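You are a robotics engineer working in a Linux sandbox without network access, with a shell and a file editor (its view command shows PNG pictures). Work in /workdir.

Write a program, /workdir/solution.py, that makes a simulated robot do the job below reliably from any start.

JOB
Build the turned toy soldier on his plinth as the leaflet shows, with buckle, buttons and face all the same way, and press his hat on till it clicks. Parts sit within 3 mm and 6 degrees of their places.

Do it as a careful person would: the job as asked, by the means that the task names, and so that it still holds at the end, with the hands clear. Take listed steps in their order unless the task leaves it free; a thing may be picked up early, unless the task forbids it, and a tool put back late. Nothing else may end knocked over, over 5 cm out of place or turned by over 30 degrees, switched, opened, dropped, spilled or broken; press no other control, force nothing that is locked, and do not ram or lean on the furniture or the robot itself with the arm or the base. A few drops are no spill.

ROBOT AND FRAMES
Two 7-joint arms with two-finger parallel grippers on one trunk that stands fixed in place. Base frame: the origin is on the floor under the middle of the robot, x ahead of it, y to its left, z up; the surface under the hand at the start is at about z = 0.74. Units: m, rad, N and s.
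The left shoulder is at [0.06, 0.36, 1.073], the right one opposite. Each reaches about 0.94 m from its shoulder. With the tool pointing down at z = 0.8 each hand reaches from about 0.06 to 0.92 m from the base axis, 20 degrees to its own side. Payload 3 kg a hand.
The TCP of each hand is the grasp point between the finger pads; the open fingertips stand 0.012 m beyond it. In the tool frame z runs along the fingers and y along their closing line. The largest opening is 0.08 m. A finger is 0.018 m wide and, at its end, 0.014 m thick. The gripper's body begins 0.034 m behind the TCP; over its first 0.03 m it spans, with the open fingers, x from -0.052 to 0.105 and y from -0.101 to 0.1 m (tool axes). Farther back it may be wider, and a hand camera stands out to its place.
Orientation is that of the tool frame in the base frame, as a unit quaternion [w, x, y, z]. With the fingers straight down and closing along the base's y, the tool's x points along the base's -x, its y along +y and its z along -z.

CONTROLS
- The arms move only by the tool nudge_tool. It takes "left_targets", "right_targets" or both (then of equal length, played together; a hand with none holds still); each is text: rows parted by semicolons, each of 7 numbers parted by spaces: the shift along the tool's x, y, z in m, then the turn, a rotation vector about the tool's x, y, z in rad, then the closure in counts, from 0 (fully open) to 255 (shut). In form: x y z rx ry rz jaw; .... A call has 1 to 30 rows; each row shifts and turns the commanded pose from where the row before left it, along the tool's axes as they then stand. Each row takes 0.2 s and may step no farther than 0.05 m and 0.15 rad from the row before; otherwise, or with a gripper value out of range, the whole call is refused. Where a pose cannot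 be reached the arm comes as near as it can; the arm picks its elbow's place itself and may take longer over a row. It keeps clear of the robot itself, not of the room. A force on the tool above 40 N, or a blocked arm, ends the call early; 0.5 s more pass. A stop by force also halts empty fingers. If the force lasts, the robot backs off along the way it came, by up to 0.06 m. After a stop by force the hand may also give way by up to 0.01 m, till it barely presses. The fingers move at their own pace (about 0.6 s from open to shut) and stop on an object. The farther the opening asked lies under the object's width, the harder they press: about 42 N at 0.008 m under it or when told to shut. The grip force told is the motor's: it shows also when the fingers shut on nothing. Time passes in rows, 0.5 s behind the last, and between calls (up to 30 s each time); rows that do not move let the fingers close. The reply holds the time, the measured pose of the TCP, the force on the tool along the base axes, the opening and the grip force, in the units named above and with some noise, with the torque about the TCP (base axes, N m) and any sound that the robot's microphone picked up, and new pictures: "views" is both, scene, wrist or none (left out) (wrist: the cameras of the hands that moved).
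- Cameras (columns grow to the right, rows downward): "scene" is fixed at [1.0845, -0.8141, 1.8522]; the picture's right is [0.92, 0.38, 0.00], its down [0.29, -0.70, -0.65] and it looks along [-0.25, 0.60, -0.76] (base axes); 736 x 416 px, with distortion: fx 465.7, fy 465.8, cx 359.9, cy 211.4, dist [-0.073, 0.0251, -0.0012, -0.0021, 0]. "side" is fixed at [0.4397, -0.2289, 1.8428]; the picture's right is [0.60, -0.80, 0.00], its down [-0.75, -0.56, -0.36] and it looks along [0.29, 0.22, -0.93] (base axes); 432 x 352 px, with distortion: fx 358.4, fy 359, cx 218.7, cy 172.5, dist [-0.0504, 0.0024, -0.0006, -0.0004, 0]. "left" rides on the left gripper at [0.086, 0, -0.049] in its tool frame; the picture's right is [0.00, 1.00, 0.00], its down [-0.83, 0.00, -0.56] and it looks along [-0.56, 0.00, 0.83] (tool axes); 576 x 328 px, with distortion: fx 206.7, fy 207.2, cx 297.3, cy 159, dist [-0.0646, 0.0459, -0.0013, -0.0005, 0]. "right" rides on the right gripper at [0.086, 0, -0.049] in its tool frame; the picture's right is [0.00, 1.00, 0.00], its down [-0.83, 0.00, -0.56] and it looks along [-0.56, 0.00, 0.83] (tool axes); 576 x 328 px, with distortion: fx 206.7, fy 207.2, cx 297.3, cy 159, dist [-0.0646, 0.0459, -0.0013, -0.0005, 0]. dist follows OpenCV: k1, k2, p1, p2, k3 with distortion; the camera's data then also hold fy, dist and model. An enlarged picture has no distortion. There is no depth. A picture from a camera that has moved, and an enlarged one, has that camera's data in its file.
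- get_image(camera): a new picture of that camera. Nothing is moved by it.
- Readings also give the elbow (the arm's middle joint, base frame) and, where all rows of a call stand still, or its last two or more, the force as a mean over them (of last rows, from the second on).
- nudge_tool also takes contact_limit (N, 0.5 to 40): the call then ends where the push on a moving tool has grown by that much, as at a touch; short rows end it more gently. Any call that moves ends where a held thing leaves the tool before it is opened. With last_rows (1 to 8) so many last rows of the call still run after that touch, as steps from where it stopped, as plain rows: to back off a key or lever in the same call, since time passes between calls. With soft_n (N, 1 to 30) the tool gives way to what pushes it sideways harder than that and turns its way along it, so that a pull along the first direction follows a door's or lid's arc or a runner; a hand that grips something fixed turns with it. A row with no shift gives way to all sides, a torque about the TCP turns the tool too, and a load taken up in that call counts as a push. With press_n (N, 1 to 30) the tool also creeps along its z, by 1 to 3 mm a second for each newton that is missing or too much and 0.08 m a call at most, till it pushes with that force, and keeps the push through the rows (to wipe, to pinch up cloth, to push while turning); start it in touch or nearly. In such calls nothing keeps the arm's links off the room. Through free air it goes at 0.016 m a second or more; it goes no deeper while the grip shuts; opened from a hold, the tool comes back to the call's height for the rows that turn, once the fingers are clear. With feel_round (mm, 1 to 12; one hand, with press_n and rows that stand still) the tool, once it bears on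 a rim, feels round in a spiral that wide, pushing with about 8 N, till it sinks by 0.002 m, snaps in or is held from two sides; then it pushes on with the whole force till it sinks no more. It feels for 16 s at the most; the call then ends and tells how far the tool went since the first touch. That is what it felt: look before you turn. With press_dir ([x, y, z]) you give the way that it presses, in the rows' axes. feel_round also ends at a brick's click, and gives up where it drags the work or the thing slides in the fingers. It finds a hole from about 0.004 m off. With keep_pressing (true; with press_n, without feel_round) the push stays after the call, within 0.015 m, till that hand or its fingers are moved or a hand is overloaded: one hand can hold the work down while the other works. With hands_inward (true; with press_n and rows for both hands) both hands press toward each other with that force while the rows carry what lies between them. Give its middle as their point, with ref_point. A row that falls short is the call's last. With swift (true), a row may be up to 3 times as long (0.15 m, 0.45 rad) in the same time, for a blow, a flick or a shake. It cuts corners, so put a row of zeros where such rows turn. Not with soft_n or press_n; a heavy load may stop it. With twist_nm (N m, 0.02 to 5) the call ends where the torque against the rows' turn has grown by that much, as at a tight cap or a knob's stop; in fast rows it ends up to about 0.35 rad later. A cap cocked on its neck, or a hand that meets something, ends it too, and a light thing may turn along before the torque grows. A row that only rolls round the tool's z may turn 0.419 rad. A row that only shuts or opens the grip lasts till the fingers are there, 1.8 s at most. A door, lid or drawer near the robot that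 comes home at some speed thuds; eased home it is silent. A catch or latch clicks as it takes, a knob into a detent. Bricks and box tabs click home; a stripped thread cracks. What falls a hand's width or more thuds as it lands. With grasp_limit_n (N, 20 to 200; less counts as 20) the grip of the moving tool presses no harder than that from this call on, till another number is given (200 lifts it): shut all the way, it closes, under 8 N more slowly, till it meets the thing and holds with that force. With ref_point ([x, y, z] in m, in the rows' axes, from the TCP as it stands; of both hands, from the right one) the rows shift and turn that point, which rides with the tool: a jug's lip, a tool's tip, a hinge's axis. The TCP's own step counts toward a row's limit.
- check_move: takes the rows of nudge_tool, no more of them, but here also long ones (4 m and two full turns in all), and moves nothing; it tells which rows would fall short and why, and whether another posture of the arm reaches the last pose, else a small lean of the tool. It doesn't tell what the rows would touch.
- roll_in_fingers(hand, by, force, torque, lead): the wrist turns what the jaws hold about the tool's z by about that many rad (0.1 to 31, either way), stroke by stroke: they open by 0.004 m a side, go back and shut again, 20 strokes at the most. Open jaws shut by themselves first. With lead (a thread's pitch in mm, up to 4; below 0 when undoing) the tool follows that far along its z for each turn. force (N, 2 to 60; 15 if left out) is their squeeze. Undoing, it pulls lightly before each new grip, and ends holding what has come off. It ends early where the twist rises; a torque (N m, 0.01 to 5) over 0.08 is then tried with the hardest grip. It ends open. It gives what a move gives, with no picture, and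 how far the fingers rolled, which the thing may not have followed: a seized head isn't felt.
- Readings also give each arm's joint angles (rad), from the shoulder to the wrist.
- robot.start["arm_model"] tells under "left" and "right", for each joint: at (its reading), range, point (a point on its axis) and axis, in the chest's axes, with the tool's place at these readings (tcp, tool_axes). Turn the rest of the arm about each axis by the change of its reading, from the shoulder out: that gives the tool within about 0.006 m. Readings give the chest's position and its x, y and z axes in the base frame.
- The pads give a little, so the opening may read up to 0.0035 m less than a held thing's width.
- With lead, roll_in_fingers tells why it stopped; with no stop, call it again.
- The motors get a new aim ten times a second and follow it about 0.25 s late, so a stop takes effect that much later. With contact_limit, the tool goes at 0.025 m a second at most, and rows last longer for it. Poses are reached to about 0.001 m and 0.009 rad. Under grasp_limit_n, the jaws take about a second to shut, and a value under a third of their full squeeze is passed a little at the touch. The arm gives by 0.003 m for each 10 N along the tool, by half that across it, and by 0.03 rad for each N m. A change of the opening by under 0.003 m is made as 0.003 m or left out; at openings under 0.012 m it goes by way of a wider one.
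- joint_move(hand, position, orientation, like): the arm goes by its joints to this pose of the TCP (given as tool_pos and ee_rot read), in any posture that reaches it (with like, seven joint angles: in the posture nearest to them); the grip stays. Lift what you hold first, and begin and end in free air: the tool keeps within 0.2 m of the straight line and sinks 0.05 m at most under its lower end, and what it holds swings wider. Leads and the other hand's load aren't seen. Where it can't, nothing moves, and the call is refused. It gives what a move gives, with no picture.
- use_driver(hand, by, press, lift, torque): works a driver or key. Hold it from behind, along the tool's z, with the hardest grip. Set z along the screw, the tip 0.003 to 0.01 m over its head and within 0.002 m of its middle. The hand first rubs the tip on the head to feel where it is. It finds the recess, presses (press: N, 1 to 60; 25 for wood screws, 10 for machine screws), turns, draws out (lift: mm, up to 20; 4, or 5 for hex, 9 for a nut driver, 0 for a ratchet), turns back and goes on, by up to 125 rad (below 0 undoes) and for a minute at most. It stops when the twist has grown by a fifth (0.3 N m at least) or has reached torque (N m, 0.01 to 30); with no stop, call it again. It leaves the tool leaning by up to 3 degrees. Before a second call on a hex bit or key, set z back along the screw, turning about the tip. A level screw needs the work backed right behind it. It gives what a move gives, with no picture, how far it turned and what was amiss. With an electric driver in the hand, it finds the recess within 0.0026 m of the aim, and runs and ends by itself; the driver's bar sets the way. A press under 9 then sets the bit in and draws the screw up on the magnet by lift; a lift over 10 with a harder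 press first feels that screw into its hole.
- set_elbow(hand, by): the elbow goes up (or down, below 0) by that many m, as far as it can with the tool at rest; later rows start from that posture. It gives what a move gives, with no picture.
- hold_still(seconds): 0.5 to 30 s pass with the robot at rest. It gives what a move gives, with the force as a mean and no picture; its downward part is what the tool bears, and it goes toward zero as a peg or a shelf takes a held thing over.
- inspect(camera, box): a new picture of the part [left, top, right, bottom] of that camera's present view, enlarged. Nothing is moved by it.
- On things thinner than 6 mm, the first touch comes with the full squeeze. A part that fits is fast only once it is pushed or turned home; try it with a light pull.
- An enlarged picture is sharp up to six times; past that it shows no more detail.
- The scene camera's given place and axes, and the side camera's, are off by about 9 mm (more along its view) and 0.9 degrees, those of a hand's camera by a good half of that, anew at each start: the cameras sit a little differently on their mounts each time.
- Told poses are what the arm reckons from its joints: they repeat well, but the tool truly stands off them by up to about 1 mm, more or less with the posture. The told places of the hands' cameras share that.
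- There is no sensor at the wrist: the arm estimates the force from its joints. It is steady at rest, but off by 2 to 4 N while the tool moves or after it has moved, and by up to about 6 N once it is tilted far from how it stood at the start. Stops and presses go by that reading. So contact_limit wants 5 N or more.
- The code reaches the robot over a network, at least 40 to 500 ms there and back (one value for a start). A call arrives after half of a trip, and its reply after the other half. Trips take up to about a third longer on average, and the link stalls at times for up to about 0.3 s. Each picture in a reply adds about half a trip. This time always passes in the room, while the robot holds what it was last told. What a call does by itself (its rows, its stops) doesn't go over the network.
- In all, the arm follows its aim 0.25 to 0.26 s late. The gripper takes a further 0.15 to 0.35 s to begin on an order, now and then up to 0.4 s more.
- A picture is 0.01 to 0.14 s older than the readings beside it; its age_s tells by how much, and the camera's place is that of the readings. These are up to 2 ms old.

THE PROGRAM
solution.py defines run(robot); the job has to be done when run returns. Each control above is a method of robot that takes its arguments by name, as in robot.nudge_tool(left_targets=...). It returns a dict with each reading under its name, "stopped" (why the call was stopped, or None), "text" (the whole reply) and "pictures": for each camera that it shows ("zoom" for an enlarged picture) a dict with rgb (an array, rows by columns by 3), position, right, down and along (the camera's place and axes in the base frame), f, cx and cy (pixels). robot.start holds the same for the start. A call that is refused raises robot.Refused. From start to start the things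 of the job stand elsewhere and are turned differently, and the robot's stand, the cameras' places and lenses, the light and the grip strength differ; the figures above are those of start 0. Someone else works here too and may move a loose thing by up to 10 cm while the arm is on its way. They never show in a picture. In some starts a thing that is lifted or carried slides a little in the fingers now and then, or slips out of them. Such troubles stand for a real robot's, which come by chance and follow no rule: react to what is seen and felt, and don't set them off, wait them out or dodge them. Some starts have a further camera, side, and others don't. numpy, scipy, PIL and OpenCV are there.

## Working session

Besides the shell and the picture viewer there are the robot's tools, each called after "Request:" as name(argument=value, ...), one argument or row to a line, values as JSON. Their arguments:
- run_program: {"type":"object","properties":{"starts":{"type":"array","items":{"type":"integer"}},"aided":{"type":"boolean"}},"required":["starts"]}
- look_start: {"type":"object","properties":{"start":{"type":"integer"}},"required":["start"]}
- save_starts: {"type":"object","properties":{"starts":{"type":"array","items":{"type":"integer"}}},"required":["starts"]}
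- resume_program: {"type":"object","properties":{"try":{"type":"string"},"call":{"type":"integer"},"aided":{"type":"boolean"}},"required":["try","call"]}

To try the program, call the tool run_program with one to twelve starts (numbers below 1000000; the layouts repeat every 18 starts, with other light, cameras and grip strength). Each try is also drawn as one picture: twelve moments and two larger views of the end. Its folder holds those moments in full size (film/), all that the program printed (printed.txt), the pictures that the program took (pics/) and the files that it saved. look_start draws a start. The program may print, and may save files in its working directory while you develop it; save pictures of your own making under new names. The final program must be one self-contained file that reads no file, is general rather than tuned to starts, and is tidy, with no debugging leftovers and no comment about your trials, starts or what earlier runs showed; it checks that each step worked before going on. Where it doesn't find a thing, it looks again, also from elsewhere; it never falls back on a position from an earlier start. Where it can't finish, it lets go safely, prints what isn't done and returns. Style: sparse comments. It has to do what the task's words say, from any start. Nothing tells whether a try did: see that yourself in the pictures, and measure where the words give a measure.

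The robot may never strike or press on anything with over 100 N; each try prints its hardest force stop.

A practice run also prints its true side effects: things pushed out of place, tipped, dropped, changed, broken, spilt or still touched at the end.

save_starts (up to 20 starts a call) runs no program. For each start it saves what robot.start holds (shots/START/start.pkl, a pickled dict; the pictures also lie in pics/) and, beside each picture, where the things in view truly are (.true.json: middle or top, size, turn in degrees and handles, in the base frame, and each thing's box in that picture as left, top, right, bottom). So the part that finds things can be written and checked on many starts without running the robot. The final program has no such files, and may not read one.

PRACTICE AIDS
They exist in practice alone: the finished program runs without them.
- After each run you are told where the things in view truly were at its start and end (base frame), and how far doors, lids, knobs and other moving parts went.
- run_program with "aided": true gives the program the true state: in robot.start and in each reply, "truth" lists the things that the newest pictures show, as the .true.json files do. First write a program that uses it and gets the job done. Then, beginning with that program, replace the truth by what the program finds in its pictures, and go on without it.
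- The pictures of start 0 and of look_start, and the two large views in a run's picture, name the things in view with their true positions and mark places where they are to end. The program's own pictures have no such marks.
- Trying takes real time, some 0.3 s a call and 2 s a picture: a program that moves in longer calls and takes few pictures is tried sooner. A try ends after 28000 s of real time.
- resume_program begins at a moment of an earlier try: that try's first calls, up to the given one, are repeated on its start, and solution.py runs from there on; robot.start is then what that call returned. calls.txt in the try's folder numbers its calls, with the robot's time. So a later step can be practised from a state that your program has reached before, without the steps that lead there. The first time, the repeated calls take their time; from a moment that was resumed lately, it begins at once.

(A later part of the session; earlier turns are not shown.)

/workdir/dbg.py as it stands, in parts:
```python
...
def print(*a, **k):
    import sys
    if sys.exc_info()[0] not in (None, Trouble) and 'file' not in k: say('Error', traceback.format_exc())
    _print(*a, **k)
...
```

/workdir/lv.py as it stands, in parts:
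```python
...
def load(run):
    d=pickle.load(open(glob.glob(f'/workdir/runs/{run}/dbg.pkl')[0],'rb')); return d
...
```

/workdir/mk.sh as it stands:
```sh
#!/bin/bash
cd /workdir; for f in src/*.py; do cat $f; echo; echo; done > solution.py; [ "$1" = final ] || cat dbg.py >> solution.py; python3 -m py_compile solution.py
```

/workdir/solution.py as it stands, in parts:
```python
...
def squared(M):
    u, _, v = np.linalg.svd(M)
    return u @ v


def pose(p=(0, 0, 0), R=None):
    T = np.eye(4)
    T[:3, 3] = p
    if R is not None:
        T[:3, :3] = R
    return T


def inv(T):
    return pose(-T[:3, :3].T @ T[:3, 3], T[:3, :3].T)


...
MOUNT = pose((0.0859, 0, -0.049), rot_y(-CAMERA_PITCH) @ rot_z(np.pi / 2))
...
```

View /workdir/v/o.png

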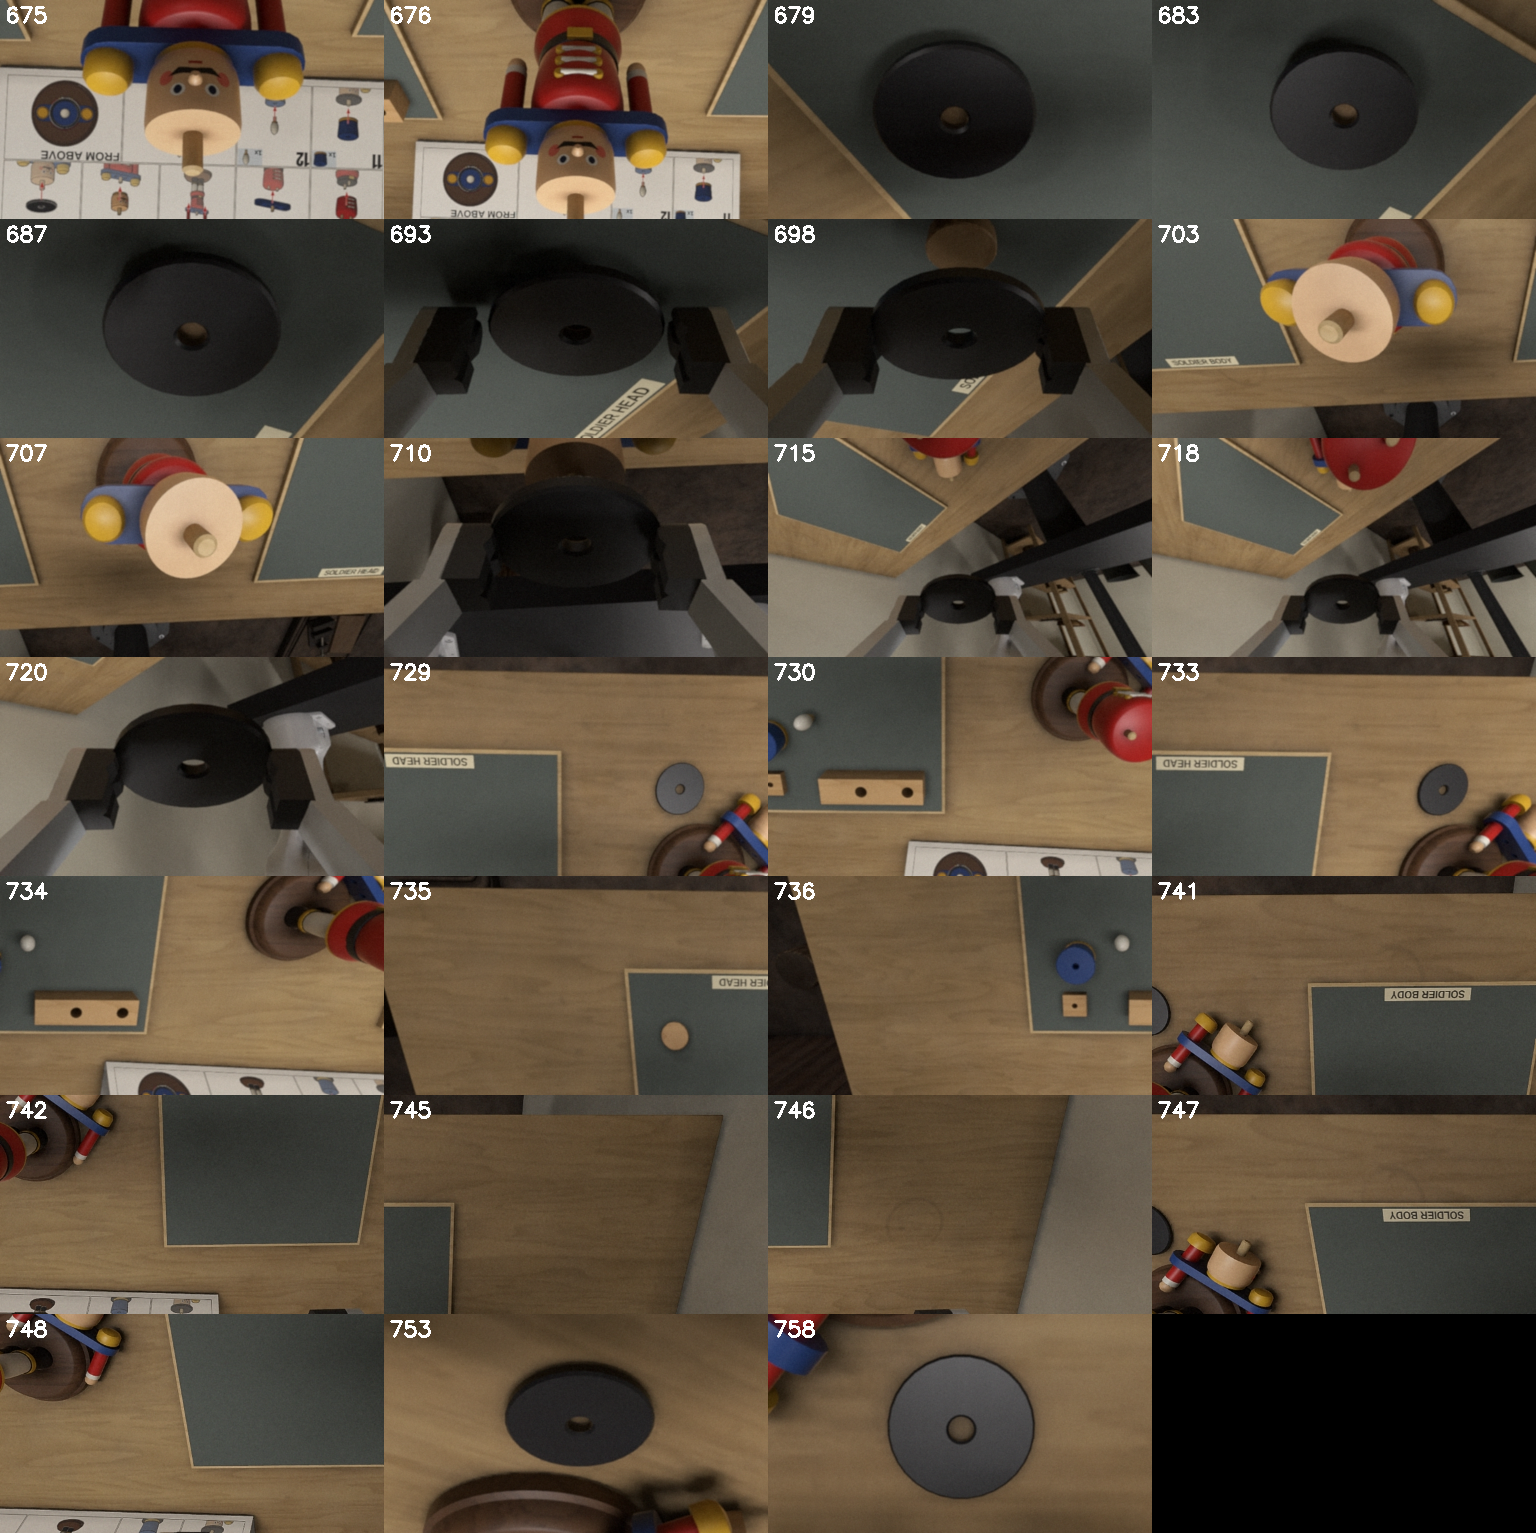

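```bash
cd /workdir; ./mk.sh; cat src/g_plan.py; cat src/e1_room.py
```

```text
# ---------------------------------------------------------------- choosing a grip

@dataclass
class Grips:
    """Tool poses in the part's frame, by turn and by place on the pads, and how poor a hold each is."""
    poses: np.ndarray
    cost: np.ndarray
    width: float
    opening: float


@lru_cache(None)
def side_grips(kind, band=0, rough=False):
    """A rough grip may press on buckle, buttons or nose; it will do to shift a part, but not to build it in."""
    low, high, width = KINDS[kind].bands[band]
    fold = KINDS[kind].fold
    sides = [a for a in range(0, 360 // fold, 15) if fold == 2 or rough or abs(a % 180 - 90) <= 30] if fold else [0]
    steepest = 150 if rough or not fold else 70
    middles = np.array([(x, 0, z) for x in (-5, -2.5, 0, 2.5, 5) for z in np.arange(3, 11.1)])
    line = np.linspace(low - high, high - low, 21)[:, None] / 2
    poses, costs = [], []
    for side, pitch in itertools.product(sides, range(-steepest, steepest + 1, 10)):
        R = rot_z(side * DEG) @ rot_y(pitch * DEG) @ DOWN
        p = middles[:, None] + line * R[2]
        on_pad = (abs(p[..., 0]) < 7.5) & (p[..., 2] > -5) & (p[..., 2] < np.minimum(11.6, 17 - abs(p[..., 0])))
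        held = on_pad.mean(1) * (high - low)
        poses.append([pose(((low + high) / 2 * UP - R @ m) * MM, R) for m in middles])
        cost = 1.2 * (1 - held / (high - low)) + 0.03 * np.hypot(middles[:, 0], middles[:, 2] - 3)
        cost += fold == 1 and abs(side % 180 - 90) > 30
        if not rough:
            _, down, along = apply(inv(poses[-1][0] @ MOUNT), -0.03 * UP)
            cost += 0.15 * (pitch * DEG) ** 2 + 4 * max(np.arctan2(-down, along) - 0.45, 0)
            cost += 2 * max(0.7 - angle_between(R @ MOUNT[:3, 3], UP), 0) * (not KINDS[kind].steady)
        cost[(held < min(4.0, 0.9 * (high - low))) | (middles[:, 0] != 0) & (pitch == 0)] = np.inf
        costs.append(cost)
    return Grips(np.array(poses), np.array(costs), width * MM, (width + (10 if fold == 1 else 7)) * MM)


def end_grips(kind):
    """Grips that close along the part's axis; the yoke is taken by its plate, beside the peg."""
    length, beside = (0.009, 0.024) if kind == "yoke" else (SHAPES[kind].height, 0.0)
    depths = {"arm": (5, 7, 8, 9, 10), "yoke": (-2, 0, 2, 4, 6)}.get(kind, (3, 6, 9, 11, 13))
    middles = np.array([(x, 0, z) for x in (-7, -6, -5, -4, -2, 0, 2, 4, 5, 6, 7) for z in depths]) * MM
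    turns = [rot_z(a * DEG) @ rot_x(s * np.pi / 2) for s in SIDES for a in (range(0, 360, 20) if beside else [0])]
    poses = [[pose((beside, 0, length / 2) - R @ m, R) for m in middles] for R in turns]
    cost = 150 * np.maximum(abs(middles[:, 0]) + 0.003, middles[:, 2])
    return Grips(np.array(poses), np.tile(cost, (len(turns), 1)), length, min(length + 0.008, WIDEST))


def spins(kind, T, steps=24):
    """All poses that the part's symmetry makes the same as T."""
    ways_up = [T, T @ pose(SHAPES[kind].height * UP, rot_x(np.pi))] if kind == "leg" and abs(T[2, 2]) < 0.7 else [T]
    return [U @ pose(R=rot_z(a)) for U in ways_up for a in np.linspace(0, 2 * np.pi, KINDS[kind].fold or steps, endpoint=False)]


def turned_about(T, pivot, R):
    return pose(pivot, R) @ pose(-pivot) @ T


def backed(T, by):
    return T @ pose((0, 0, -by))


class Site:
    """The cost of each grip on a thing in any of several poses, worked out closely only on demand."""

    def __init__(self, hand, thing, grips, poses, cost, opening, rise, taking):
        self.hand, self.thing, self.opening, self.rise, self.taking = hand, thing, opening, rise, taking
        self.tools = poses[:, None] @ grips[:, :, None]
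        self.dip = 1.1 * CLEARANCE * taking  # to take a flat part deeply, the fingertips may graze what it lies on
        self.cost = cost + np.zeros(self.tools.shape[:3])
        lowest = (self.tools[..., 2, :3] @ finger_points(opening, dense=False).T).min(-1) + self.tools[..., 2, 3]
        self.cost[(self.tools[..., 2, 2] > 0.2) | (lowest + self.dip < TABLE + CLEARANCE)] = np.inf
        turn, which = np.nonzero(np.isfinite(self.cost).any(1))
        tools = self.tools[turn, np.where(np.isfinite(self.cost), lowest, 0)[turn, :, which].argmax(1), which]
        clear = hand.room.gap(spread(tools, PALM_POINTS[False]), [thing], far=0.001).min(1) > -0.002
        tools[:, :3, 3] += 0.005 * unit(hand.chain.shoulder - tools[:, :3, 3])
        self.q, reach = np.zeros((*self.cost.shape[::2], 7)), np.full(len(tools), np.inf)
        if clear.any():
            self.q[turn[clear], which[clear]], reach[clear] = hand.postures(tools[clear], 5, travel=0.03)
        for failed in hand.room.mishaps:
            reach += 1.5 * (np.linalg.norm((tools - failed) * (1, 1, 1, 10), axis=(1, 2)) < 0.45)
        self.cost[turn, :, which] += reach[:, None]
        self.tight, self.stage = np.zeros(self.cost.shape), np.zeros(self.cost.shape, int)

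    def total(self):
        return self.cost + self.tight + 0.05 * (2 - self.stage)

    def narrow(self):
        """Drops the turns that are no good; tells which are left."""
        kept = np.isfinite(self.cost + self.tight).any((1, 2))
        self.tools, self.cost, self.q, self.tight, self.stage = (
            a[kept] for a in (self.tools, self.cost, self.q, self.tight, self.stage))
        return kept

    def best(self):
        """The index of the cheapest grip and pose that are clear, if there is one."""
        while np.isfinite(self.total().min()):
            index = np.unravel_index(self.total().argmin(), self.cost.shape)
            if self.stage[index] == 2:
                return index
            self.refine(index)
        return None

    def refine(self, index):
        """First the hand in all grips of that turn at once, then this grip with its ways in and out."""
        if self.stage[index] == 0:
            index = (index[0], np.flatnonzero(np.isfinite(self.cost[index[0], :, index[2]])), index[2])
            gap = self.gaps(self.tools[index])
            gap *= self.hand.chain.solve(self.tools[index], np.tile(self.q[index[::2]], (len(gap), 1)), 12)[1]
        else:
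            tool = self.tools[index]
            raised = np.array([shifted(tool, s * self.rise * UP) for s in (0.15, 0.4, 0.7, 1)])
            gap = min(self.gaps(np.array([backed(tool, d) for d in (0, 0.008, 0.018, 0.032, 0.05)])).min(),
                      self.gaps(raised, carrying=True).min())
            gap *= self.hand.chain.solve(np.array([backed(tool, 0.05), raised[-1]]), np.tile(self.q[index[::2]], (2, 1)))[1].all()
        self.tight[index] = np.where(gap > CLEARANCE, 0.5 * (1 - gap / 0.008) ** 2, np.inf)
        self.stage[index] += 1

    def gaps(self, tools, carrying=False):
        room, thing = self.hand.room, self.thing
        fingers, own = spread(tools, finger_points(self.opening)), self.taking and not carrying
        gap = room.gap(fingers + self.dip * UP, [thing], far=0.008).min(1)
        gap = np.minimum(gap, room.palm_gap(tools, [] if own else [thing]) - 0.002)
        return np.where(thing.shape.distance(apply(inv(thing.T), fingers)).min(1) > CLEARANCE, gap, 0) if own else gap


@dataclass
class Plan:
    hand: Hand
    cost: float
    grips: Grips
    opening: float
    take: np.ndarray  # the tool in the frame of the thing as it lies
    grip: np.ndarray  # the tool in the frame of the thing once it is held
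    end: np.ndarray
    postures: list
    rough: bool


def plan_move(hand, thing, grips, endings, rise, held=None, opening=None):
    """The best grip that takes the thing and leaves it in one of the end poses for that grip's turn, or None.

    The closing fingers may first turn the thing into the pose that it is held in."""
    starts, opening = spins(thing.kind, thing.T if held is None else held, 72 if opening else 24), opening or grips.opening
    take = Site(hand, thing, grips.poses, np.array([starts]), grips.cost[..., None], opening, 0.03, True)
    if take.best() is None:
        return None
    poses = grips.poses[take.narrow()]
    ends, extra = endings(poses[:, 0, :3, :3])
    possible = np.where(np.isfinite(take.total()).any(2), 0, np.inf)
    sites = [take, Site(hand, thing, poses, ends, possible[..., None] + extra[:, None], grips.opening, rise, False)]
    for _ in range(3000):
        costs = [site.total() for site in sites]
        total = costs[0].min(2) + costs[1].min(2)
        if np.isinf(total.min()):
            break
        g = np.unravel_index(total.argmin(), total.shape)
        picks = [(*g, cost[g].argmin()) for cost in costs]
        stages = [site.stage[index] for site, index in zip(sites, picks)]
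        if min(stages) == 2:
            return Plan(hand, total[g], grips, opening, inv(thing.T) @ take.tools[picks[0]], poses[g], ends[picks[1][::2]],
                        [site.q[index[::2]] for site, index in zip(sites, picks)], held is not None)
        sites[np.argmin(stages)].refine(picks[np.argmin(stages)])
    return None


def plan_onward(hand, endings, rise):
    """The best end pose for the load as it now sits in the fingers, or None."""
    grip = inv(hand.load.T)
    ends, extra = endings(grip[None, :3, :3])
    site = Site(hand, Thing(hand.load.kind, hand.tcp @ hand.load.T), grip[None, None], ends, extra, hand.opening, rise, False)
    index = site.best()
    return index and Plan(hand, site.total()[index], None, hand.opening, None, grip, ends[index[::2]],
                          [None, site.q[index[::2]]], False)


def seatings(step, seat, turns):
    """For each turn of a grip: poses to let the part go in, and their costs."""
    drops = (0.001, 0.006, 0.012) if step.depth > 40 else (0.001,)
    ends = np.tile([shifted(T, drop * UP) for drop in drops for T in spins(step.kind, seat)], (len(turns), 1, 1, 1))
    return ends, 40 * (ends[..., 2, 3] - seat[2, 3])


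def plan_step(hand, thing, step, seat):
    return plan_move(hand, thing, side_grips(step.kind), partial(seatings, step, seat), step.depth * MM + 0.015)


def free_spots(room, thing, hands):
    """Level places that lie well clear of everything else, within easy reach of all these hands."""
    size, ring = thing.shape.size, np.linspace(0, 2 * np.pi, 16, endpoint=False)
    ring = np.c_[np.cos(ring), np.sin(ring), 0 * ring] * (size + 0.006) + 0.002 * UP
    spots = np.concatenate([plan_grid(z, 0.015).reshape(-1, 3) for z in (TABLE, TABLE + 0.009)])
    level = (abs(room.gap(spots[:, None] + ring, [thing]) - 0.002) < 0.001).all(1)
    spots = spots[level & (within(room.top, spots) > size + 0.015)]
    apart = np.min([np.linalg.norm((spots - t.middle)[:, :2], axis=1) - t.shape.size - 0.05 * t.built
                    for t in room.things if t is not thing and t.kind in KINDS], axis=0) - size
    apart = np.minimum(apart, room.gap(spots + 0.03 * UP, [thing], far=0.021) * 4 - 0.014)
    cost = 25 * np.maximum(0.07 - apart, 0) + 8 * np.maximum(spots[:, 1] + 0.2 - room.wall, 0)
    cost += sum(8 * abs(np.linalg.norm((spots - hand.chain.shoulder)[:, :2], axis=1) - 0.62) for hand in hands)
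    cost += 2 * np.linalg.norm(spots - thing.middle, axis=1) + 20 * np.maximum(0.07 - within(room.top, spots), 0)
    cost += 0.5 * sum(np.linalg.norm((spots - tool[:3, 3])[:, :2], axis=1) < 0.06 for tool in room.mishaps)
    cost[apart < 0.015] = np.inf
    for _ in range(3):
        if np.isfinite(cost.min()):
            spot = spots[cost.argmin()]
            cost[np.linalg.norm(spots - spot, axis=1) < 0.07] = np.inf
            yield spot


def put_downs(thing, spot, builder, anyhow, turns):
    """For each turn of a grip: poses at the spot with the closing line level, and their costs.

    Best is upright or near enough to fall upright, then lying with the top toward the builder's shoulder."""
    kind, shape, away = KINDS[thing.kind], thing.shape, unit((spot - builder.chain.shoulder) * (1, 1, 0))
    tools, drops = zip(*[(rot_z(heading(away) + yaw * DEG) @ rot_y(pitch * DEG) @ DOWN, drop) for yaw in range(0, 360, 45)
                         for pitch in range(-40, 81, 10) for drop in (0.0, 0.01)[:1 + anyhow]])
    R = np.array(tools) @ turns.transpose(0, 2, 1)[:, None]
    tilt, fallen = np.round(np.arccos(R[..., 2, 2].clip(-1, 1)) / DEG), thing.T[2, 2] < 0.7
    cost = np.full(tilt.shape, 8.0 if anyhow else np.inf) + tilt / 90
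    for rest in [t for t in kind.tilts + kind.fallen if 70 < t < 140 and (fallen or not kind.steady)]:
        lying = 2 + 0.6 * np.arccos((-R[..., 2] @ away).clip(-1, 1)) ** 2 + abs(tilt - rest) / 8 + max(rest - 100, 0) / 5
        cost = np.where(abs(tilt - rest) <= 16, np.minimum(lying, cost), cost)
    if kind.steady:
        standing = 1.5 * tilt / kind.steady + 0.3 * (R[..., 0] @ away) ** 2 * (kind.fold == 1)
        cost = np.where(tilt <= kind.steady * (fallen or anyhow), standing, cost)
    poses = np.tile(np.eye(4), (*tilt.shape, 1, 1))
    poses[..., :3, :3], poses[..., :3, 3] = R, spot - R @ shape.middle
    poses[..., 2, 3] = spot[2] + np.where(tilt < 70, 0.001, 0.003) + drops - (R[..., 2, :] @ shape.edges[::5, :3].T).min(-1)
    return poses, cost + 200 * np.array(drops)


def rough_holds(room, thing):
    """Ways to take the thing, the plainest first: grips, the pose it turns into as the fingers shut, the opening."""
    kind = KINDS[thing.kind]
    families = [side_grips(thing.kind, band, True) for band in range(len(kind.bands))]
    yield from ((grips, thing.T, grips.opening) for grips in families)
    if thing.kind == "yoke" and thing.T[2, 2] < -0.3:
        yield end_grips("yoke"), resting(thing.shape, swing(thing.T[:3, 2], thing.T[:3, 2] * (1, 1, 0)) @ thing.T[:3, :3],
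                                         thing.middle, apply(thing.T, thing.shape.corners)[:, 2].min()), 0.045
    if abs(thing.T[2, 2]) < 0.5 and not kind.fold:
        if thing.kind in ("arm", "boot", "leg"):
            axis, grips = thing.T[:3, 2], end_grips(thing.kind)
            yield grips, thing.T, grips.opening
            if abs(axis[2]) < 0.13:
                yield grips, turned_about(thing.T, thing.T[:3, 3], swing(axis, axis * (1, 1, 0))), grips.opening
        for leeway, skew in itertools.product((0.002, 0.012), (15, -15, 30, -30, 45, -45, 58, -58)):
            for grips, (low, high, _) in zip(families, kind.bands):
                pivot = apply(thing.T, (low + high) / 2 * MM * UP)
                turned_by = [turned_about(thing.T, pivot, rot_z(s * skew * DEG)) for s in (0.5, 1)]
                opening = grips.width / np.cos(skew * DEG) + 0.022 * abs(np.tan(skew * DEG)) + 0.007
                if opening < WIDEST and room.gap(spread(np.array(turned_by), thing.shape.spots[:, :3]), [thing]).min() > -leeway:
                    yield grips, turned_by[1], opening


def plan_shift(hand, thing, builder):
    """A move to a free place where the builder can take the thing well."""
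    spots = list(free_spots(hand.room, thing, {hand, builder}))
    for (grips, held, opening), spot in itertools.product(rough_holds(hand.room, thing), spots):
        plan = plan_move(hand, thing, grips, partial(put_downs, thing, spot, builder, False), 0.03, held, opening)
        if plan:
            return plan
    return None


def plan_unload(hand, builder):
    thing = Thing(hand.load.kind, hand.tcp @ hand.load.T)
    for spot in free_spots(hand.room, thing, {hand, builder}):
        plan = plan_onward(hand, partial(put_downs, thing, spot, builder, True), 0.03)
        if plan:
            return plan
    raise Trouble(f"no place to set the {thing.kind} down")


def centred(lying, grip):
    """How a part will sit in the tool once the fingers have shut on its sides: midway and square to them."""
    axis, point = lying[:3, 2], apply(lying, grip[2, 3] * UP)
    return shifted(turned_about(lying, point, swing(axis, axis * (1, 0, 1))), (0, -point[1], 0))


def side_views(hand, tool, point):
    """Two poses of the tool, near the given one and turned alike, from which the point shows well and from two sides."""
    probes = point + lattice((0.016, 0.016, 0), 0.016) - 0.004 * UP
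    blockers = [(fingers_shape(round(hand.width / MM)), np.eye(4)), (hand.load.shape, hand.load.T)]
    best = (0.0, [tool])
    for pitch in (0, 20, -20, 40, -40):
        tools = np.array([shifted(tool @ pose(R=rot_y(pitch * DEG)), shift + 0.03 * UP)
                          for shift in lattice((0.06, 0.06, 0.015), 0.03)])
        q, reached = hand.chain.solve(tools, np.tile(hand.q, (len(tools), 1)), 12)
        worth = 1.0 * (reached & hand.free(q) & hand.free((q + hand.q) / 2))
        for k in np.flatnonzero(worth):
            local = apply(inv(tools[k]), probes)
            seen = apply(inv(hand.mount), local)
            shown = (abs(seen[:, :2]) < seen[:, 2:] * (1.0, 0.62)).all(1)
            for shape, T in blockers:
                shown &= ~hidden(local, hand.mount[:3, 3], shape, T, 1 * MM)
            worth[k] = shown.mean() * 0.15 / np.linalg.norm(seen, axis=1).mean()
        sights = unit((tools @ hand.mount)[:, :3, 3] - point)
        pairs = np.outer(worth, worth) * np.minimum(np.linalg.norm(sights[:, None] - sights, axis=-1) + 0.01, 0.7)
        best = max(best, (pairs.max(), tools[list(np.unravel_index(pairs.argmax(), pairs.shape))]), key=lambda b: b[0])
        if best[0] > 0.15:
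            break
    return best[1]
# ---------------------------------------------------------------- what is in the way

@dataclass(eq=False)
class Thing:
    kind: str
    T: np.ndarray
    score: float = 1.0
    built: bool = False
    berth: float = 0.004
    shape: Shape = None

    def __post_init__(self):
        self.shape = self.shape or SHAPES[self.kind]

    @property
    def middle(self):
        return apply(self.T, self.shape.middle)


class Assembly:
    """Several things as one shape, in the base frame. Only those that are shown have an outline."""

    def __init__(self, things, shown):
        self.parts = [(t.shape, inv(t.T), t.middle) for t in things]
        self.edges = np.concatenate([np.c_[apply(t.T, e[:, :3]), apply(t.T, e[:, 3:6]), e[:, 6:9] @ t.T[:3, :3].T,
                                           e[:, 9:12] @ t.T[:3, :3].T, e[:, 12]] for t in shown for e in [t.shape.edges]])
        self.spots = np.concatenate([np.c_[apply(t.T, s[:, :3]), s[:, 3:6] @ t.T[:3, :3].T, s[:, 6:]]
                                     for t in shown for s in [t.shape.spots]])
        self.middle = np.mean([t.middle for t in shown], axis=0)
        self.size = max(np.linalg.norm(t.middle - self.middle) + t.shape.size for t in things)

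    def distance(self, points):
        out = np.ones(len(points))
        for shape, back, middle in self.parts:
            d = np.linalg.norm(points - middle, axis=1) - shape.size
            if (d < 0.003).any():
                d[d < 0.003] = shape.distance(apply(back, points[d < 0.003]))
            out = np.minimum(out, d)
        return out


def as_one(things, shown=None):
    return Thing("soldier", np.eye(4), shape=Assembly(things, shown or things))


def finger_solids(width):
    w = width / 2 / MM
    return [box((-x, min(s * (w + a), s * (w + b)), z0), (x, max(s * (w + a), s * (w + b)), z1), paint)
            for s in (1, -1)
            for x, a, b, z0, z1, paint in ((9, 0, 14, -9, 12, BLACK), (10, 5, 21, -19, -9, STEEL),
                                           (10.5, 10, 26, -35, -19, STEEL))]


def skin(solids, step):
    """Points all over the surfaces of boxes."""
    out = []
    for s in solids:
        low, high = np.r_[-s.core, s.z[0]], np.r_[s.core, s.z[-1]]
        g = np.stack(np.meshgrid(*(np.linspace(a, b, int((b - a) / step) + 2) for a, b in zip(low, high))), -1)
        g = g.reshape(-1, 3)
        out.append(apply(s.frame, g[((g == low) | (g == high)).any(1)]))
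    return np.concatenate(out)


PALM = [box((-21, -102, -60), (21, 102, -34), STEEL), box((-32, -100, -105), (32, 100, -60), STEEL),
        box((-52, -17, -85), (-21, 17, -45), BLACK), box((30, -7, -92), (80, 7, -66), BLACK),
        Solid([(0.01, -13, BLACK), (0.01, 13, BLACK)], (90, 0, -60), (13, 14), 4, rot_y(-34 * DEG))]
PALM_POINTS = {True: skin(PALM, 0.012), False: skin(PALM, 0.05)}
PALM_SHAPE, PALM_LOW, PALM_HIGH = Shape(PALM), PALM_POINTS[False].min(0) - 0.02, PALM_POINTS[False].max(0) + 0.02
FINGER_POINTS = {True: skin(finger_solids(1e-6), 0.005), False: skin(finger_solids(1e-6), 1)}


def finger_points(width, dense=True):
    p = FINGER_POINTS[dense]
    return p + np.sign(p[:, 1:2]) * [0, width / 2, 0]


@lru_cache(None)
def fingers_shape(width_mm):
    return Shape(finger_solids(width_mm * MM))


def spread(poses, points):
    return points @ poses[:, :3, :3].transpose(0, 2, 1) + poses[:, None, :3, 3]


class Room:
    def __init__(self):
        self.things, self.mishaps = [], []
        self.top, self.wall, self.brink = None, 0.49, -0.68

    def blockers(self, skip=()):
        """What may stand in a camera's way."""
        return [(RACK if t.kind == "head board" else t.shape, t.T) for t in self.things
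                if t not in skip and t.kind != "body board"]

    def gap(self, points, skip=(), far=0.03):
        """Each point's distance from the nearest obstacle, up to far."""
        p = points.reshape(-1, 3)
        table = np.hypot(np.maximum(TABLE_FRONT - p[:, 0], 0), np.maximum(p[:, 2] - TABLE, 0))
        gap = np.where(table > 0, table, p[:, 2] - TABLE)
        gap = np.minimum(np.minimum(gap, far), np.minimum(self.wall - p[:, 1], p[:, 1] - self.brink))
        for thing in self.things:
            if thing not in skip:
                near = np.flatnonzero(((p - thing.middle) ** 2).sum(1) < (thing.shape.size + far) ** 2)
                if len(near):
                    d = thing.shape.distance(apply(inv(thing.T), p[near]))
                    gap[near] = np.minimum(gap[near], d - thing.berth)
        return gap.reshape(points.shape[:-1])

    def palm_gap(self, tools, skip):
        """For tool poses close to one another, how far the gripper's body and its camera stay clear."""
        gap = self.gap(spread(tools, PALM_POINTS[False]), skip, far=0.012).min(1)
        middle = tools[:, :3, 3].mean(0) - 0.06 * tools[0, :3, 2]
        for thing in self.things:
            if thing not in skip and np.linalg.norm(thing.middle - middle) < thing.shape.size + 0.18:
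                points = apply(thing.T, thing.shape.corners)
                points = points[np.linalg.norm(points - middle, axis=1) < 0.18]
                local = (points - tools[:, None, :3, 3]) @ tools[:, :3, :3]
                rows, _ = near = np.nonzero(((local > PALM_LOW) & (local < PALM_HIGH)).all(2))
                np.minimum.at(gap, rows, PALM_SHAPE.distance(local[near]) - thing.berth)
        return gap


def arm_balls(chain, q):
    """Balls (middle, radius) that fill the arm from the elbow on; the last three fill the hand."""
    T, p, axes = chain.forward(q)
    elbow, wrist = p[:, 3], p[:, 5]
    balls = [(elbow + s * 0.05 * axes[:, 3], 0.068) for s in SIDES]
    balls += [(elbow + s * (wrist - elbow), 0.075) for s in (0.25, 0.5, 0.75)]
    balls += [(wrist + s * 0.065 * axes[:, 5], 0.06) for s in (1, 0, -1)]
    balls += [(T[:, :3] @ (x, y, -z, 1), r) for x, y, z, r in (
        (0, 0, 0.135, 0.06), (0, 0, 0.2, 0.055), (0, 0, 0.26, 0.055), (0, 0.06, 0.05, 0.075), (0, -0.06, 0.05, 0.075),
        (0.06, 0, 0.05, 0.075))]
    return np.stack([np.c_[middle, np.full(len(q), r)] for middle, r in balls], 1), T
```

Request:
run_program(
  starts=[146],
)

```text
start 146: the program ran to its end; ended at 972 s after 658 calls; force stops 0; side effects: none; picture: runs/047_start146/film.png
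truly, at the start (base frame, m): dowelled plinth middle [0.724, -0.02, 0.787], turned -90.0 degrees; boot middle [0.641, 0.154, 0.762], turned -63.0 degrees; trouser leg middle [0.767, 0.341, 0.766], turned 116.0 degrees; boot middle [0.637, 0.235, 0.762], turned 149.0 degrees; trouser leg middle [0.638, 0.421, 0.757], turned -114.0 degrees; coat skirt middle [0.727, 0.163, 0.768], turned -87.0 degrees; belt middle [0.758, 0.273, 0.753], turned -115.0 degrees; buttoned chest middle [0.904, 0.244, 0.765], turned -95.0 degrees; shoulder yoke middle [0.855, 0.354, 0.76], turned -163.0 degrees; arm middle [0.93, -0.306, 0.748], turned -122.0 degrees; arm middle [0.857, -0.184, 0.755], turned -167.0 degrees; painted head middle [0.611, -0.177, 0.774], turned -41.0 degrees; hat brim middle [0.665, -0.393, 0.759], turned -90.0 degrees; plume middle [0.753, -0.327, 0.768], turned 81.0 degrees; tall hat middle [0.777, -0.377, 0.766], turned -114.0 degrees; soldier body board middle [0.74, 0.253, 0.744], turned -90.0 degrees
truly, at the end (base frame, m): dowelled plinth middle [0.723, -0.02, 0.787], turned -91.0 degrees; boot middle [0.723, -0.034, 0.775], turned -145.0 degrees; trouser leg middle [0.723, -0.034, 0.805], turned 107.0 degrees; boot middle [0.724, -0.007, 0.775], turned -113.0 degrees; trouser leg middle [0.723, -0.006, 0.805], turned -107.0 degrees; coat skirt middle [0.724, -0.02, 0.841], turned -91.0 degrees; belt middle [0.724, -0.02, 0.844], turned -91.0 degrees; buttoned chest middle [0.987, 0.238, 0.765], turned -93.0 degrees; shoulder yoke middle [0.855, 0.354, 0.76], turned -163.0 degrees; arm middle [0.93, -0.306, 0.748], turned -122.0 degrees; arm middle [0.857, -0.184, 0.755], turned -167.0 degrees; painted head middle [0.611, -0.177, 0.774], turned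 -41.0 degrees; hat brim middle [0.665, -0.393, 0.759], turned -90.0 degrees; plume middle [0.753, -0.327, 0.768], turned 81.0 degrees; tall hat middle [0.777, -0.377, 0.766], turned -114.0 degrees
Looking again: the chest is not where it was
Looking again: no chest is to be seen
Looking again: no place to look at the chest from
Looking again: no place to look at the chest from
Looking again: no place to look at the chest from
Looking again: no place to look at the chest from
Looking again: no place to look at the chest from
Looking again: no place to look at the chest from
Looking again: no place to look at the chest from
Looking again: no place to look at the chest from
Looking again: no place to look at the chest from
Looking again: no place to look at the chest from
Looking again: no place to look at the chest from
Looking again: no place to look at the chest from
Not built in: chest, yoke, arm, arm, head, brim, hat, plume
done 6 clock 971 real 934 cpu 243 views 255
```

```bash
cd /workdir; grep -n "do_step chest" runs/047_start146/log.txt | head -3; awk '/do_step chest/{f=1} f' runs/047_start146/log.txt | cut -c1-160 | head -75; grep -n "leaflet" runs/047_start146/log.txt | head -3
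```

```text
256: 504.9 do_step chest
287: 583.8 do_step chest
309: 610.2 do_step chest
 504.9 do_step chest
 504.9 study chest
 509.1   pin 81 chest [93] 0.72 [904.1 243.8 765.1] tilt 0.1 yaw -95.4
 517.6   pin 82 chest [93, 94] 0.22 [904.7 243.6 765.2] tilt 0.0 yaw 84.6
 517.6   pin 83 chest [93, 94] 0.22 [904.7 243.6 765.2] tilt 0.0 yaw 84.6
 517.6 TROUBLE the chest is not where it was
 517.6 regain
 517.6 free_hands
 549.0 survey
 549.0 scan
 568.8 find_plinth
 568.8 take_stock
 568.8   wall 0.6280000000000013 
      leaflet 0.81 [1026.4  -16.4  864. ] tilt 0 
      plinth 1.00 [723.6 -20.5 787.7] tilt 0 
      yoke 0.90 [855.  353.4 760.8] tilt 0 
      hat 0.62 [ 781.3 -378.2  766.2] tilt 2 
      brim 0.61 [ 672.1 -396.4  748. ] tilt 7 
      head 0.71 [ 616.1 -176.7  776. ] tilt 0 
      arm 0.68 [ 861.4 -184.4  755.3] tilt 92 
      arm 0.67 [ 936.  -306.1  748.2] tilt 85 
      plume 0.63 [ 758.6 -327.4  765.8] tilt 1 
      head board 0.76 [ 743.7 -308.2  758.4] tilt 0 
      body board 0.89 [742.  252.6 744. ] tilt 0
 568.8 check_seat chest chest
 579.2   measure 84 soldier [107, 108] 0.69 d [2.1 0.5 0.4] r [-0.1 -0.  -0.1]
 579.2   measure 85 chest [107] 0.10 d [-0.3 -0.4 -0.2] r [ 0.4  0.  -0.5]
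 579.2   seat error chest 1.4 1.8 0.7
 583.8   measure 86 soldier [107, 109, 108, 110] 0.68 d [-0.1 -0.   0.1] r [-0.1 -0.  -0. ]
 583.8   measure 87 chest [107, 109] 0.12 d [-0.5  0.7  0.5] r [-0.3  0.6  2.3]
 583.8   seat error chest 0.9 6.3 2.4
 583.8 do_step chest
 583.8 TROUBLE no chest is to be seen
 583.8 regain
 583.8 free_hands
 593.0 survey
 593.0 scan
 596.5   ASTRAY right [0.47, 0.19, 0.02, 1.75, -0.01, 1.21, 0.49] [0.04, -0.02, 0.01, 2.03, 0.0, 1.14, 0.05] [0.21, -0.03, -0.16, 2.03, -0.0, 1.14, 0.05] [0.603
 610.2 find_plinth
 610.2 take_stock
 610.2   wall 0.6280000000000013 
      leaflet 0.81 [1026.4  -16.4  864. ] tilt 0 
      plinth 1.00 [725.7 -20.1 788.1] tilt 0 
      yoke 0.90 [855.  353.4 760.8] tilt 0 
      hat 0.62 [ 781.3 -378.2  766.2] tilt 2 
      brim 0.61 [ 672.1 -396.4  748. ] tilt 7 
      head 0.71 [ 616.1 -176.7  776. ] tilt 0 
      arm 0.68 [ 861.4 -184.4  755.3] tilt 92 
      arm 0.67 [ 936.  -306.1  748.2] tilt 85 
      plume 0.63 [ 758.6 -327.4  765.8] tilt 1 
      head board 0.58 [ 743.8 -308.2  758.9] tilt 0 
      body board 0.78 [741.4 252.9 745.4] tilt 0 
      chest 0.53 [988.3 238.4 760. ] tilt 161
 610.2 do_step chest
 610.2 study chest
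 610.2 TROUBLE no place to look at the chest from
 610.2 regain
 610.2 free_hands
 639.6 survey
 639.6 scan
 656.3 find_plinth
 656.3 take_stock
 656.3   wall 0.6280000000000013 
      leaflet 0.81 [1026.4  -16.4  864. ] tilt 0 
      plinth 1.00 [725.7 -20.1 788.1] tilt 0 
      yoke 0.90 [855.  353.4 760.8] tilt 0 
      hat 0.62 [ 781.3 -378.2  766.2] tilt 2 
      brim 0.61 [ 672.1 -396.4  748. ] tilt 7 
      head 0.71 [ 616.1 -176.7  776. ] tilt 0 
      arm 0.68 [ 861.4 -184.4  755.3] tilt 92 
      arm 0.67 [ 936.  -306.1  748.2] tilt 85 
      plume 0.63 [ 758.6 -327.4  765.8] tilt 1 
      chest 0.53 [988.3 238.4 760. ] tilt 161 
      head board 0.72 [ 743.9 -308.3  758.9] tilt 0 
      body board 0.87 [741.3 252.7 745.4] tilt 0
13:      leaflet 0.81 [1026.4  -16.4  864. ] tilt 0 
269:      leaflet 0.81 [1026.4  -16.4  864. ] tilt 0 
297:      leaflet 0.81 [1026.4  -16.4  864. ] tilt 0 
```

View /workdir/runs/047_start146/film.png

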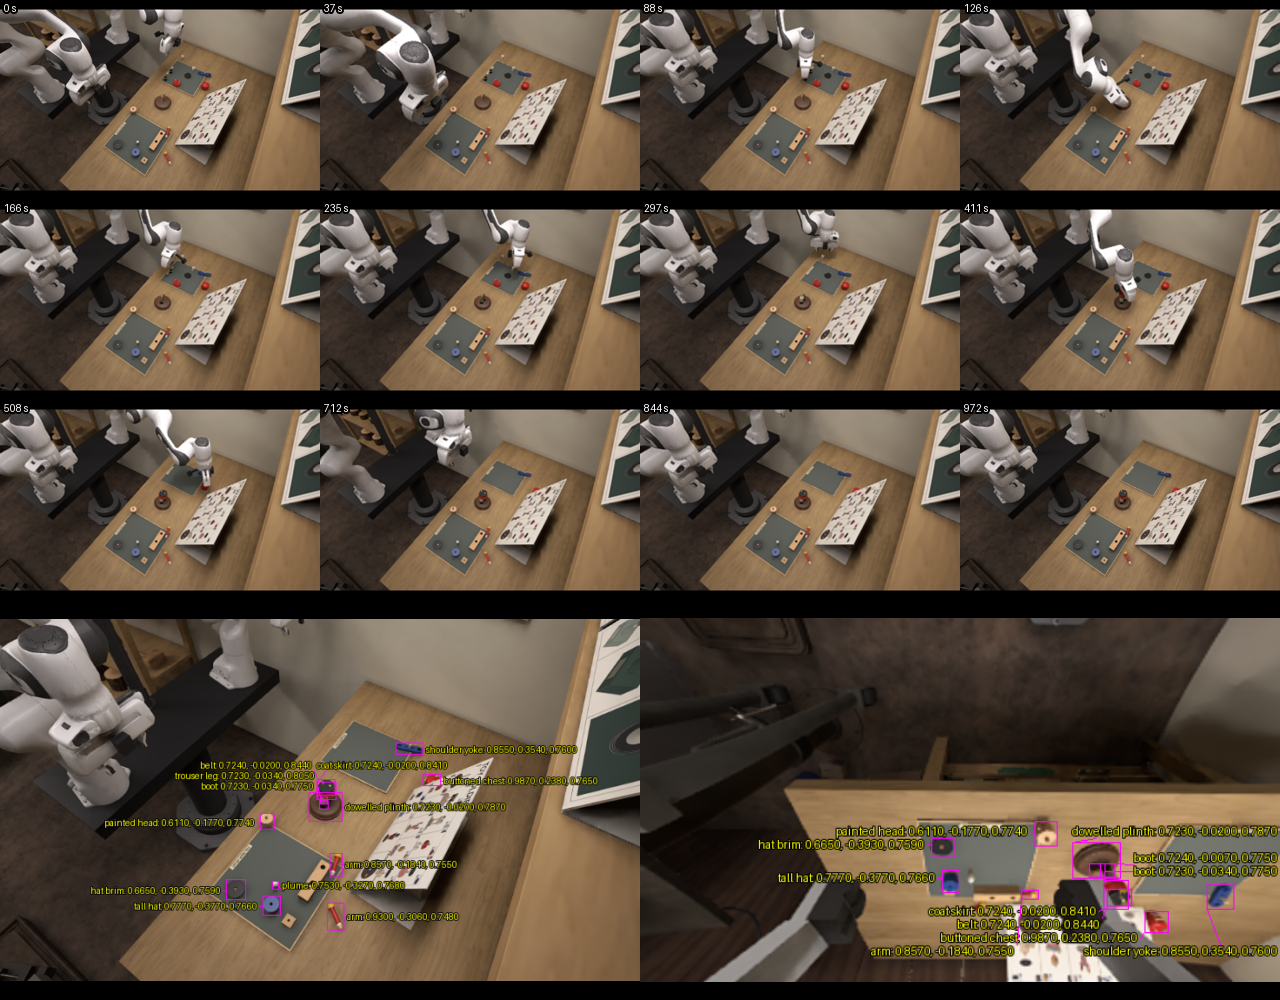

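```bash
cd /workdir; cat dev.py | head -60; cat src/d_kin.py; python3 - <<'E'
import json,numpy as np
from solution import *
np.set_printoptions(precision=3,suppress=True)
for n in (693,698,703,707,710,715,718,720):
    j=json.load(open(f'/workdir/runs/046_start146/pics/{n}_zoom.json'))
    T=pose(j['position'],squared(np.c_[j['right'],j['down'],j['along']]))@inv(MOUNT)
    print(n,T[:3,3],'z',T[:3,2],'y',T[:3,1],j['f'])
E
```

```text
import pickle,sys,glob,json,os,time,re
for _f in sorted(glob.glob('/workdir/src/*.py')): exec(compile(open(_f).read(),_f,'exec'))
from mont import mont
np.set_printoptions(precision=2,suppress=True,linewidth=170)
KIND={'dowelled plinth':'plinth','boot':'boot','trouser leg':'leg','coat skirt':'skirt','belt':'belt','buttoned chest':'chest','shoulder yoke':'yoke','arm':'arm','painted head':'head','hat brim':'brim','tall hat':'hat','plume':'plume','soldier head board':'head board','soldier body board':'body board'}
def truth(s):
    seen={}
    for f in glob.glob(f'/workdir/shots/{s%18}/pics/*.true.json'):
        for t in json.load(open(f))['things']: seen[(t['name'],tuple(t['centre']))]=dict(t,kind=KIND[t['name']])
    return list(seen.values())
def truepose(t):
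    R=rot_z(t['yaw']*DEG)@rot_x(t['tilt']*DEG); return pose(np.array(t['centre'])-R@[0,0,t['size'][2]/2],R)
def overlay(v,items,sc=1,gamma=.7,n=300):
    im=cv2.resize(v.rgb[...,::-1],None,fx=sc,fy=sc,interpolation=cv2.INTER_CUBIC); im=(255*(im/255.)**gamma).astype(np.uint8)
    for sh,T in items:
        p,t,w=outline(v,sh,T,n)
        for q,k in zip((v.project(apply(T,p))+.5)*sc-.5,w): cv2.circle(im,tuple((q*16).astype(int)),10,(0,255,0) if k==1 else (255,255,0),-1,cv2.LINE_AA,4)
    return im
SURV={int(d.split('start')[-1]):d for d in glob.glob('/workdir/runs/01[12]_start*') if os.path.exists(d+'/data.pkl')}
def survey_views(s):
    L=pickle.load(open(SURV[s]+'/data.pkl','rb')); M=pickle.load(open('/workdir/mounts.pkl','rb'))[s]; out=[]
    for l in L:
        if l['tag']!='finger':
            v=View(l['rgb'],l['f'],l['c'],l['tool']@M[l['h']],[(fingers_shape(80),l['tool'])]); v.tag=l['tag']; v.h=l['h']; v.tool=l['tool']; out.append(v)
    for h in('left','right'):
        w=table_tint([v for v in out if v.h==h and v.tag=='wide'][0])
        for v in out:
            if v.h==h: v.wood=w
    return out
# ---------------------------------------------------------------- the arms' geometry

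class Chain:
    """One arm's joints. All methods take many postures at once."""

    def __init__(self, model, chest):
        self.at = np.array(model["at"])
        self.low, self.high = np.array(model["range"]).T
        self.points = apply(chest, model["point"])
        self.axes = unit(np.array(model["axis"]) @ chest[:3, :3].T)
        self.tool = chest @ pose(model["tcp"], squared(np.array(model["tool_axes"]).T))
        self.shoulder = self.points[0]
        self.skews = np.cross(np.eye(3), self.axes[:, None])

    def forward(self, q):
        """The tool's pose, and each joint's point and axis."""
        turn = q - self.at
        R, p = np.tile(np.eye(3), (len(q), 1, 1)), np.zeros((len(q), 3))
        points, axes = [], []
        for k, K in enumerate(self.skews):
            points.append(p + R @ self.points[k])
            axes.append(R @ self.axes[k])
            s, c = np.sin(turn[:, k, None, None]), np.cos(turn[:, k, None, None])
            R = R @ (np.eye(3) + s * K + (1 - c) * (K @ K))
            p = points[-1] - R @ self.points[k]
        T = np.tile(np.eye(4), (len(q), 1, 1))
        T[:, :3, :3], T[:, :3, 3] = R @ self.tool[:3, :3], p + R @ self.tool[:3, 3]
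        return T, np.stack(points, 1), np.stack(axes, 1)

    def solve(self, targets, q, rounds=30, margin=0.07):
        """Postures near q that reach the targets, and whether they do."""
        low, high = self.low + margin, self.high - margin
        low[3] = ELBOW_STRAIGHTEST + margin
        q = np.clip(q, low, high)
        scale = np.array([1, 1, 1, 0.2, 0.2, 0.2])
        for k in range(rounds + 1):
            T, points, axes = self.forward(q)
            miss = np.c_[targets[..., :3, 3] - T[:, :3, 3],
                         rotvec(targets[..., :3, :3] @ T[:, :3, :3].transpose(0, 2, 1))] * scale
            reached = np.linalg.norm(miss, axis=1) < 0.3 * MM
            if k == rounds or reached.all():
                return q, reached
            J = np.dstack([np.cross(axes, T[:, None, :3, 3] - points), axes]) * scale
            damping = (2e-5 + 0.05 * (miss ** 2).sum(1))[:, None, None] * np.eye(6)
            for _ in range(2):
                step = (J @ np.linalg.solve(J.transpose(0, 2, 1) @ J + damping, miss[..., None]))[..., 0]
                J = J * ~(((q <= low) & (step < 0)) | ((q >= high) & (step > 0)))[..., None]
            q = np.clip(q + np.clip(step, -0.5, 0.5), low, high)
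693 [ 0.667 -0.394  0.768] z [ 0.004  0.001 -1.   ] y [-0.919 -0.394 -0.004] 449.8
698 [ 0.666 -0.394  0.798] z [ 0.004  0.001 -1.   ] y [-0.919 -0.394 -0.004] 449.8
703 [ 0.666 -0.048  0.975] z [ 0.006 -0.035 -0.999] y [-0.037 -0.999  0.035] 320.7
707 [0.666 0.011 0.976] z [ 0.006 -0.035 -0.999] y [-0.036 -0.999  0.035] 328.2
710 [ 0.727 -0.02   0.969] z [ 0.005 -0.036 -0.999] y [-0.028 -0.999  0.036] 446.8
715 [0.668 0.037 0.963] z [-0.284  0.255 -0.925] y [-0.737 -0.675  0.04 ] 202.2
718 [0.699 0.038 0.962] z [-0.283  0.255 -0.924] y [-0.737 -0.675  0.04 ] 202.2
720 [0.699 0.038 0.962] z [-0.283  0.255 -0.924] y [-0.737 -0.675  0.04 ] 418.9
```

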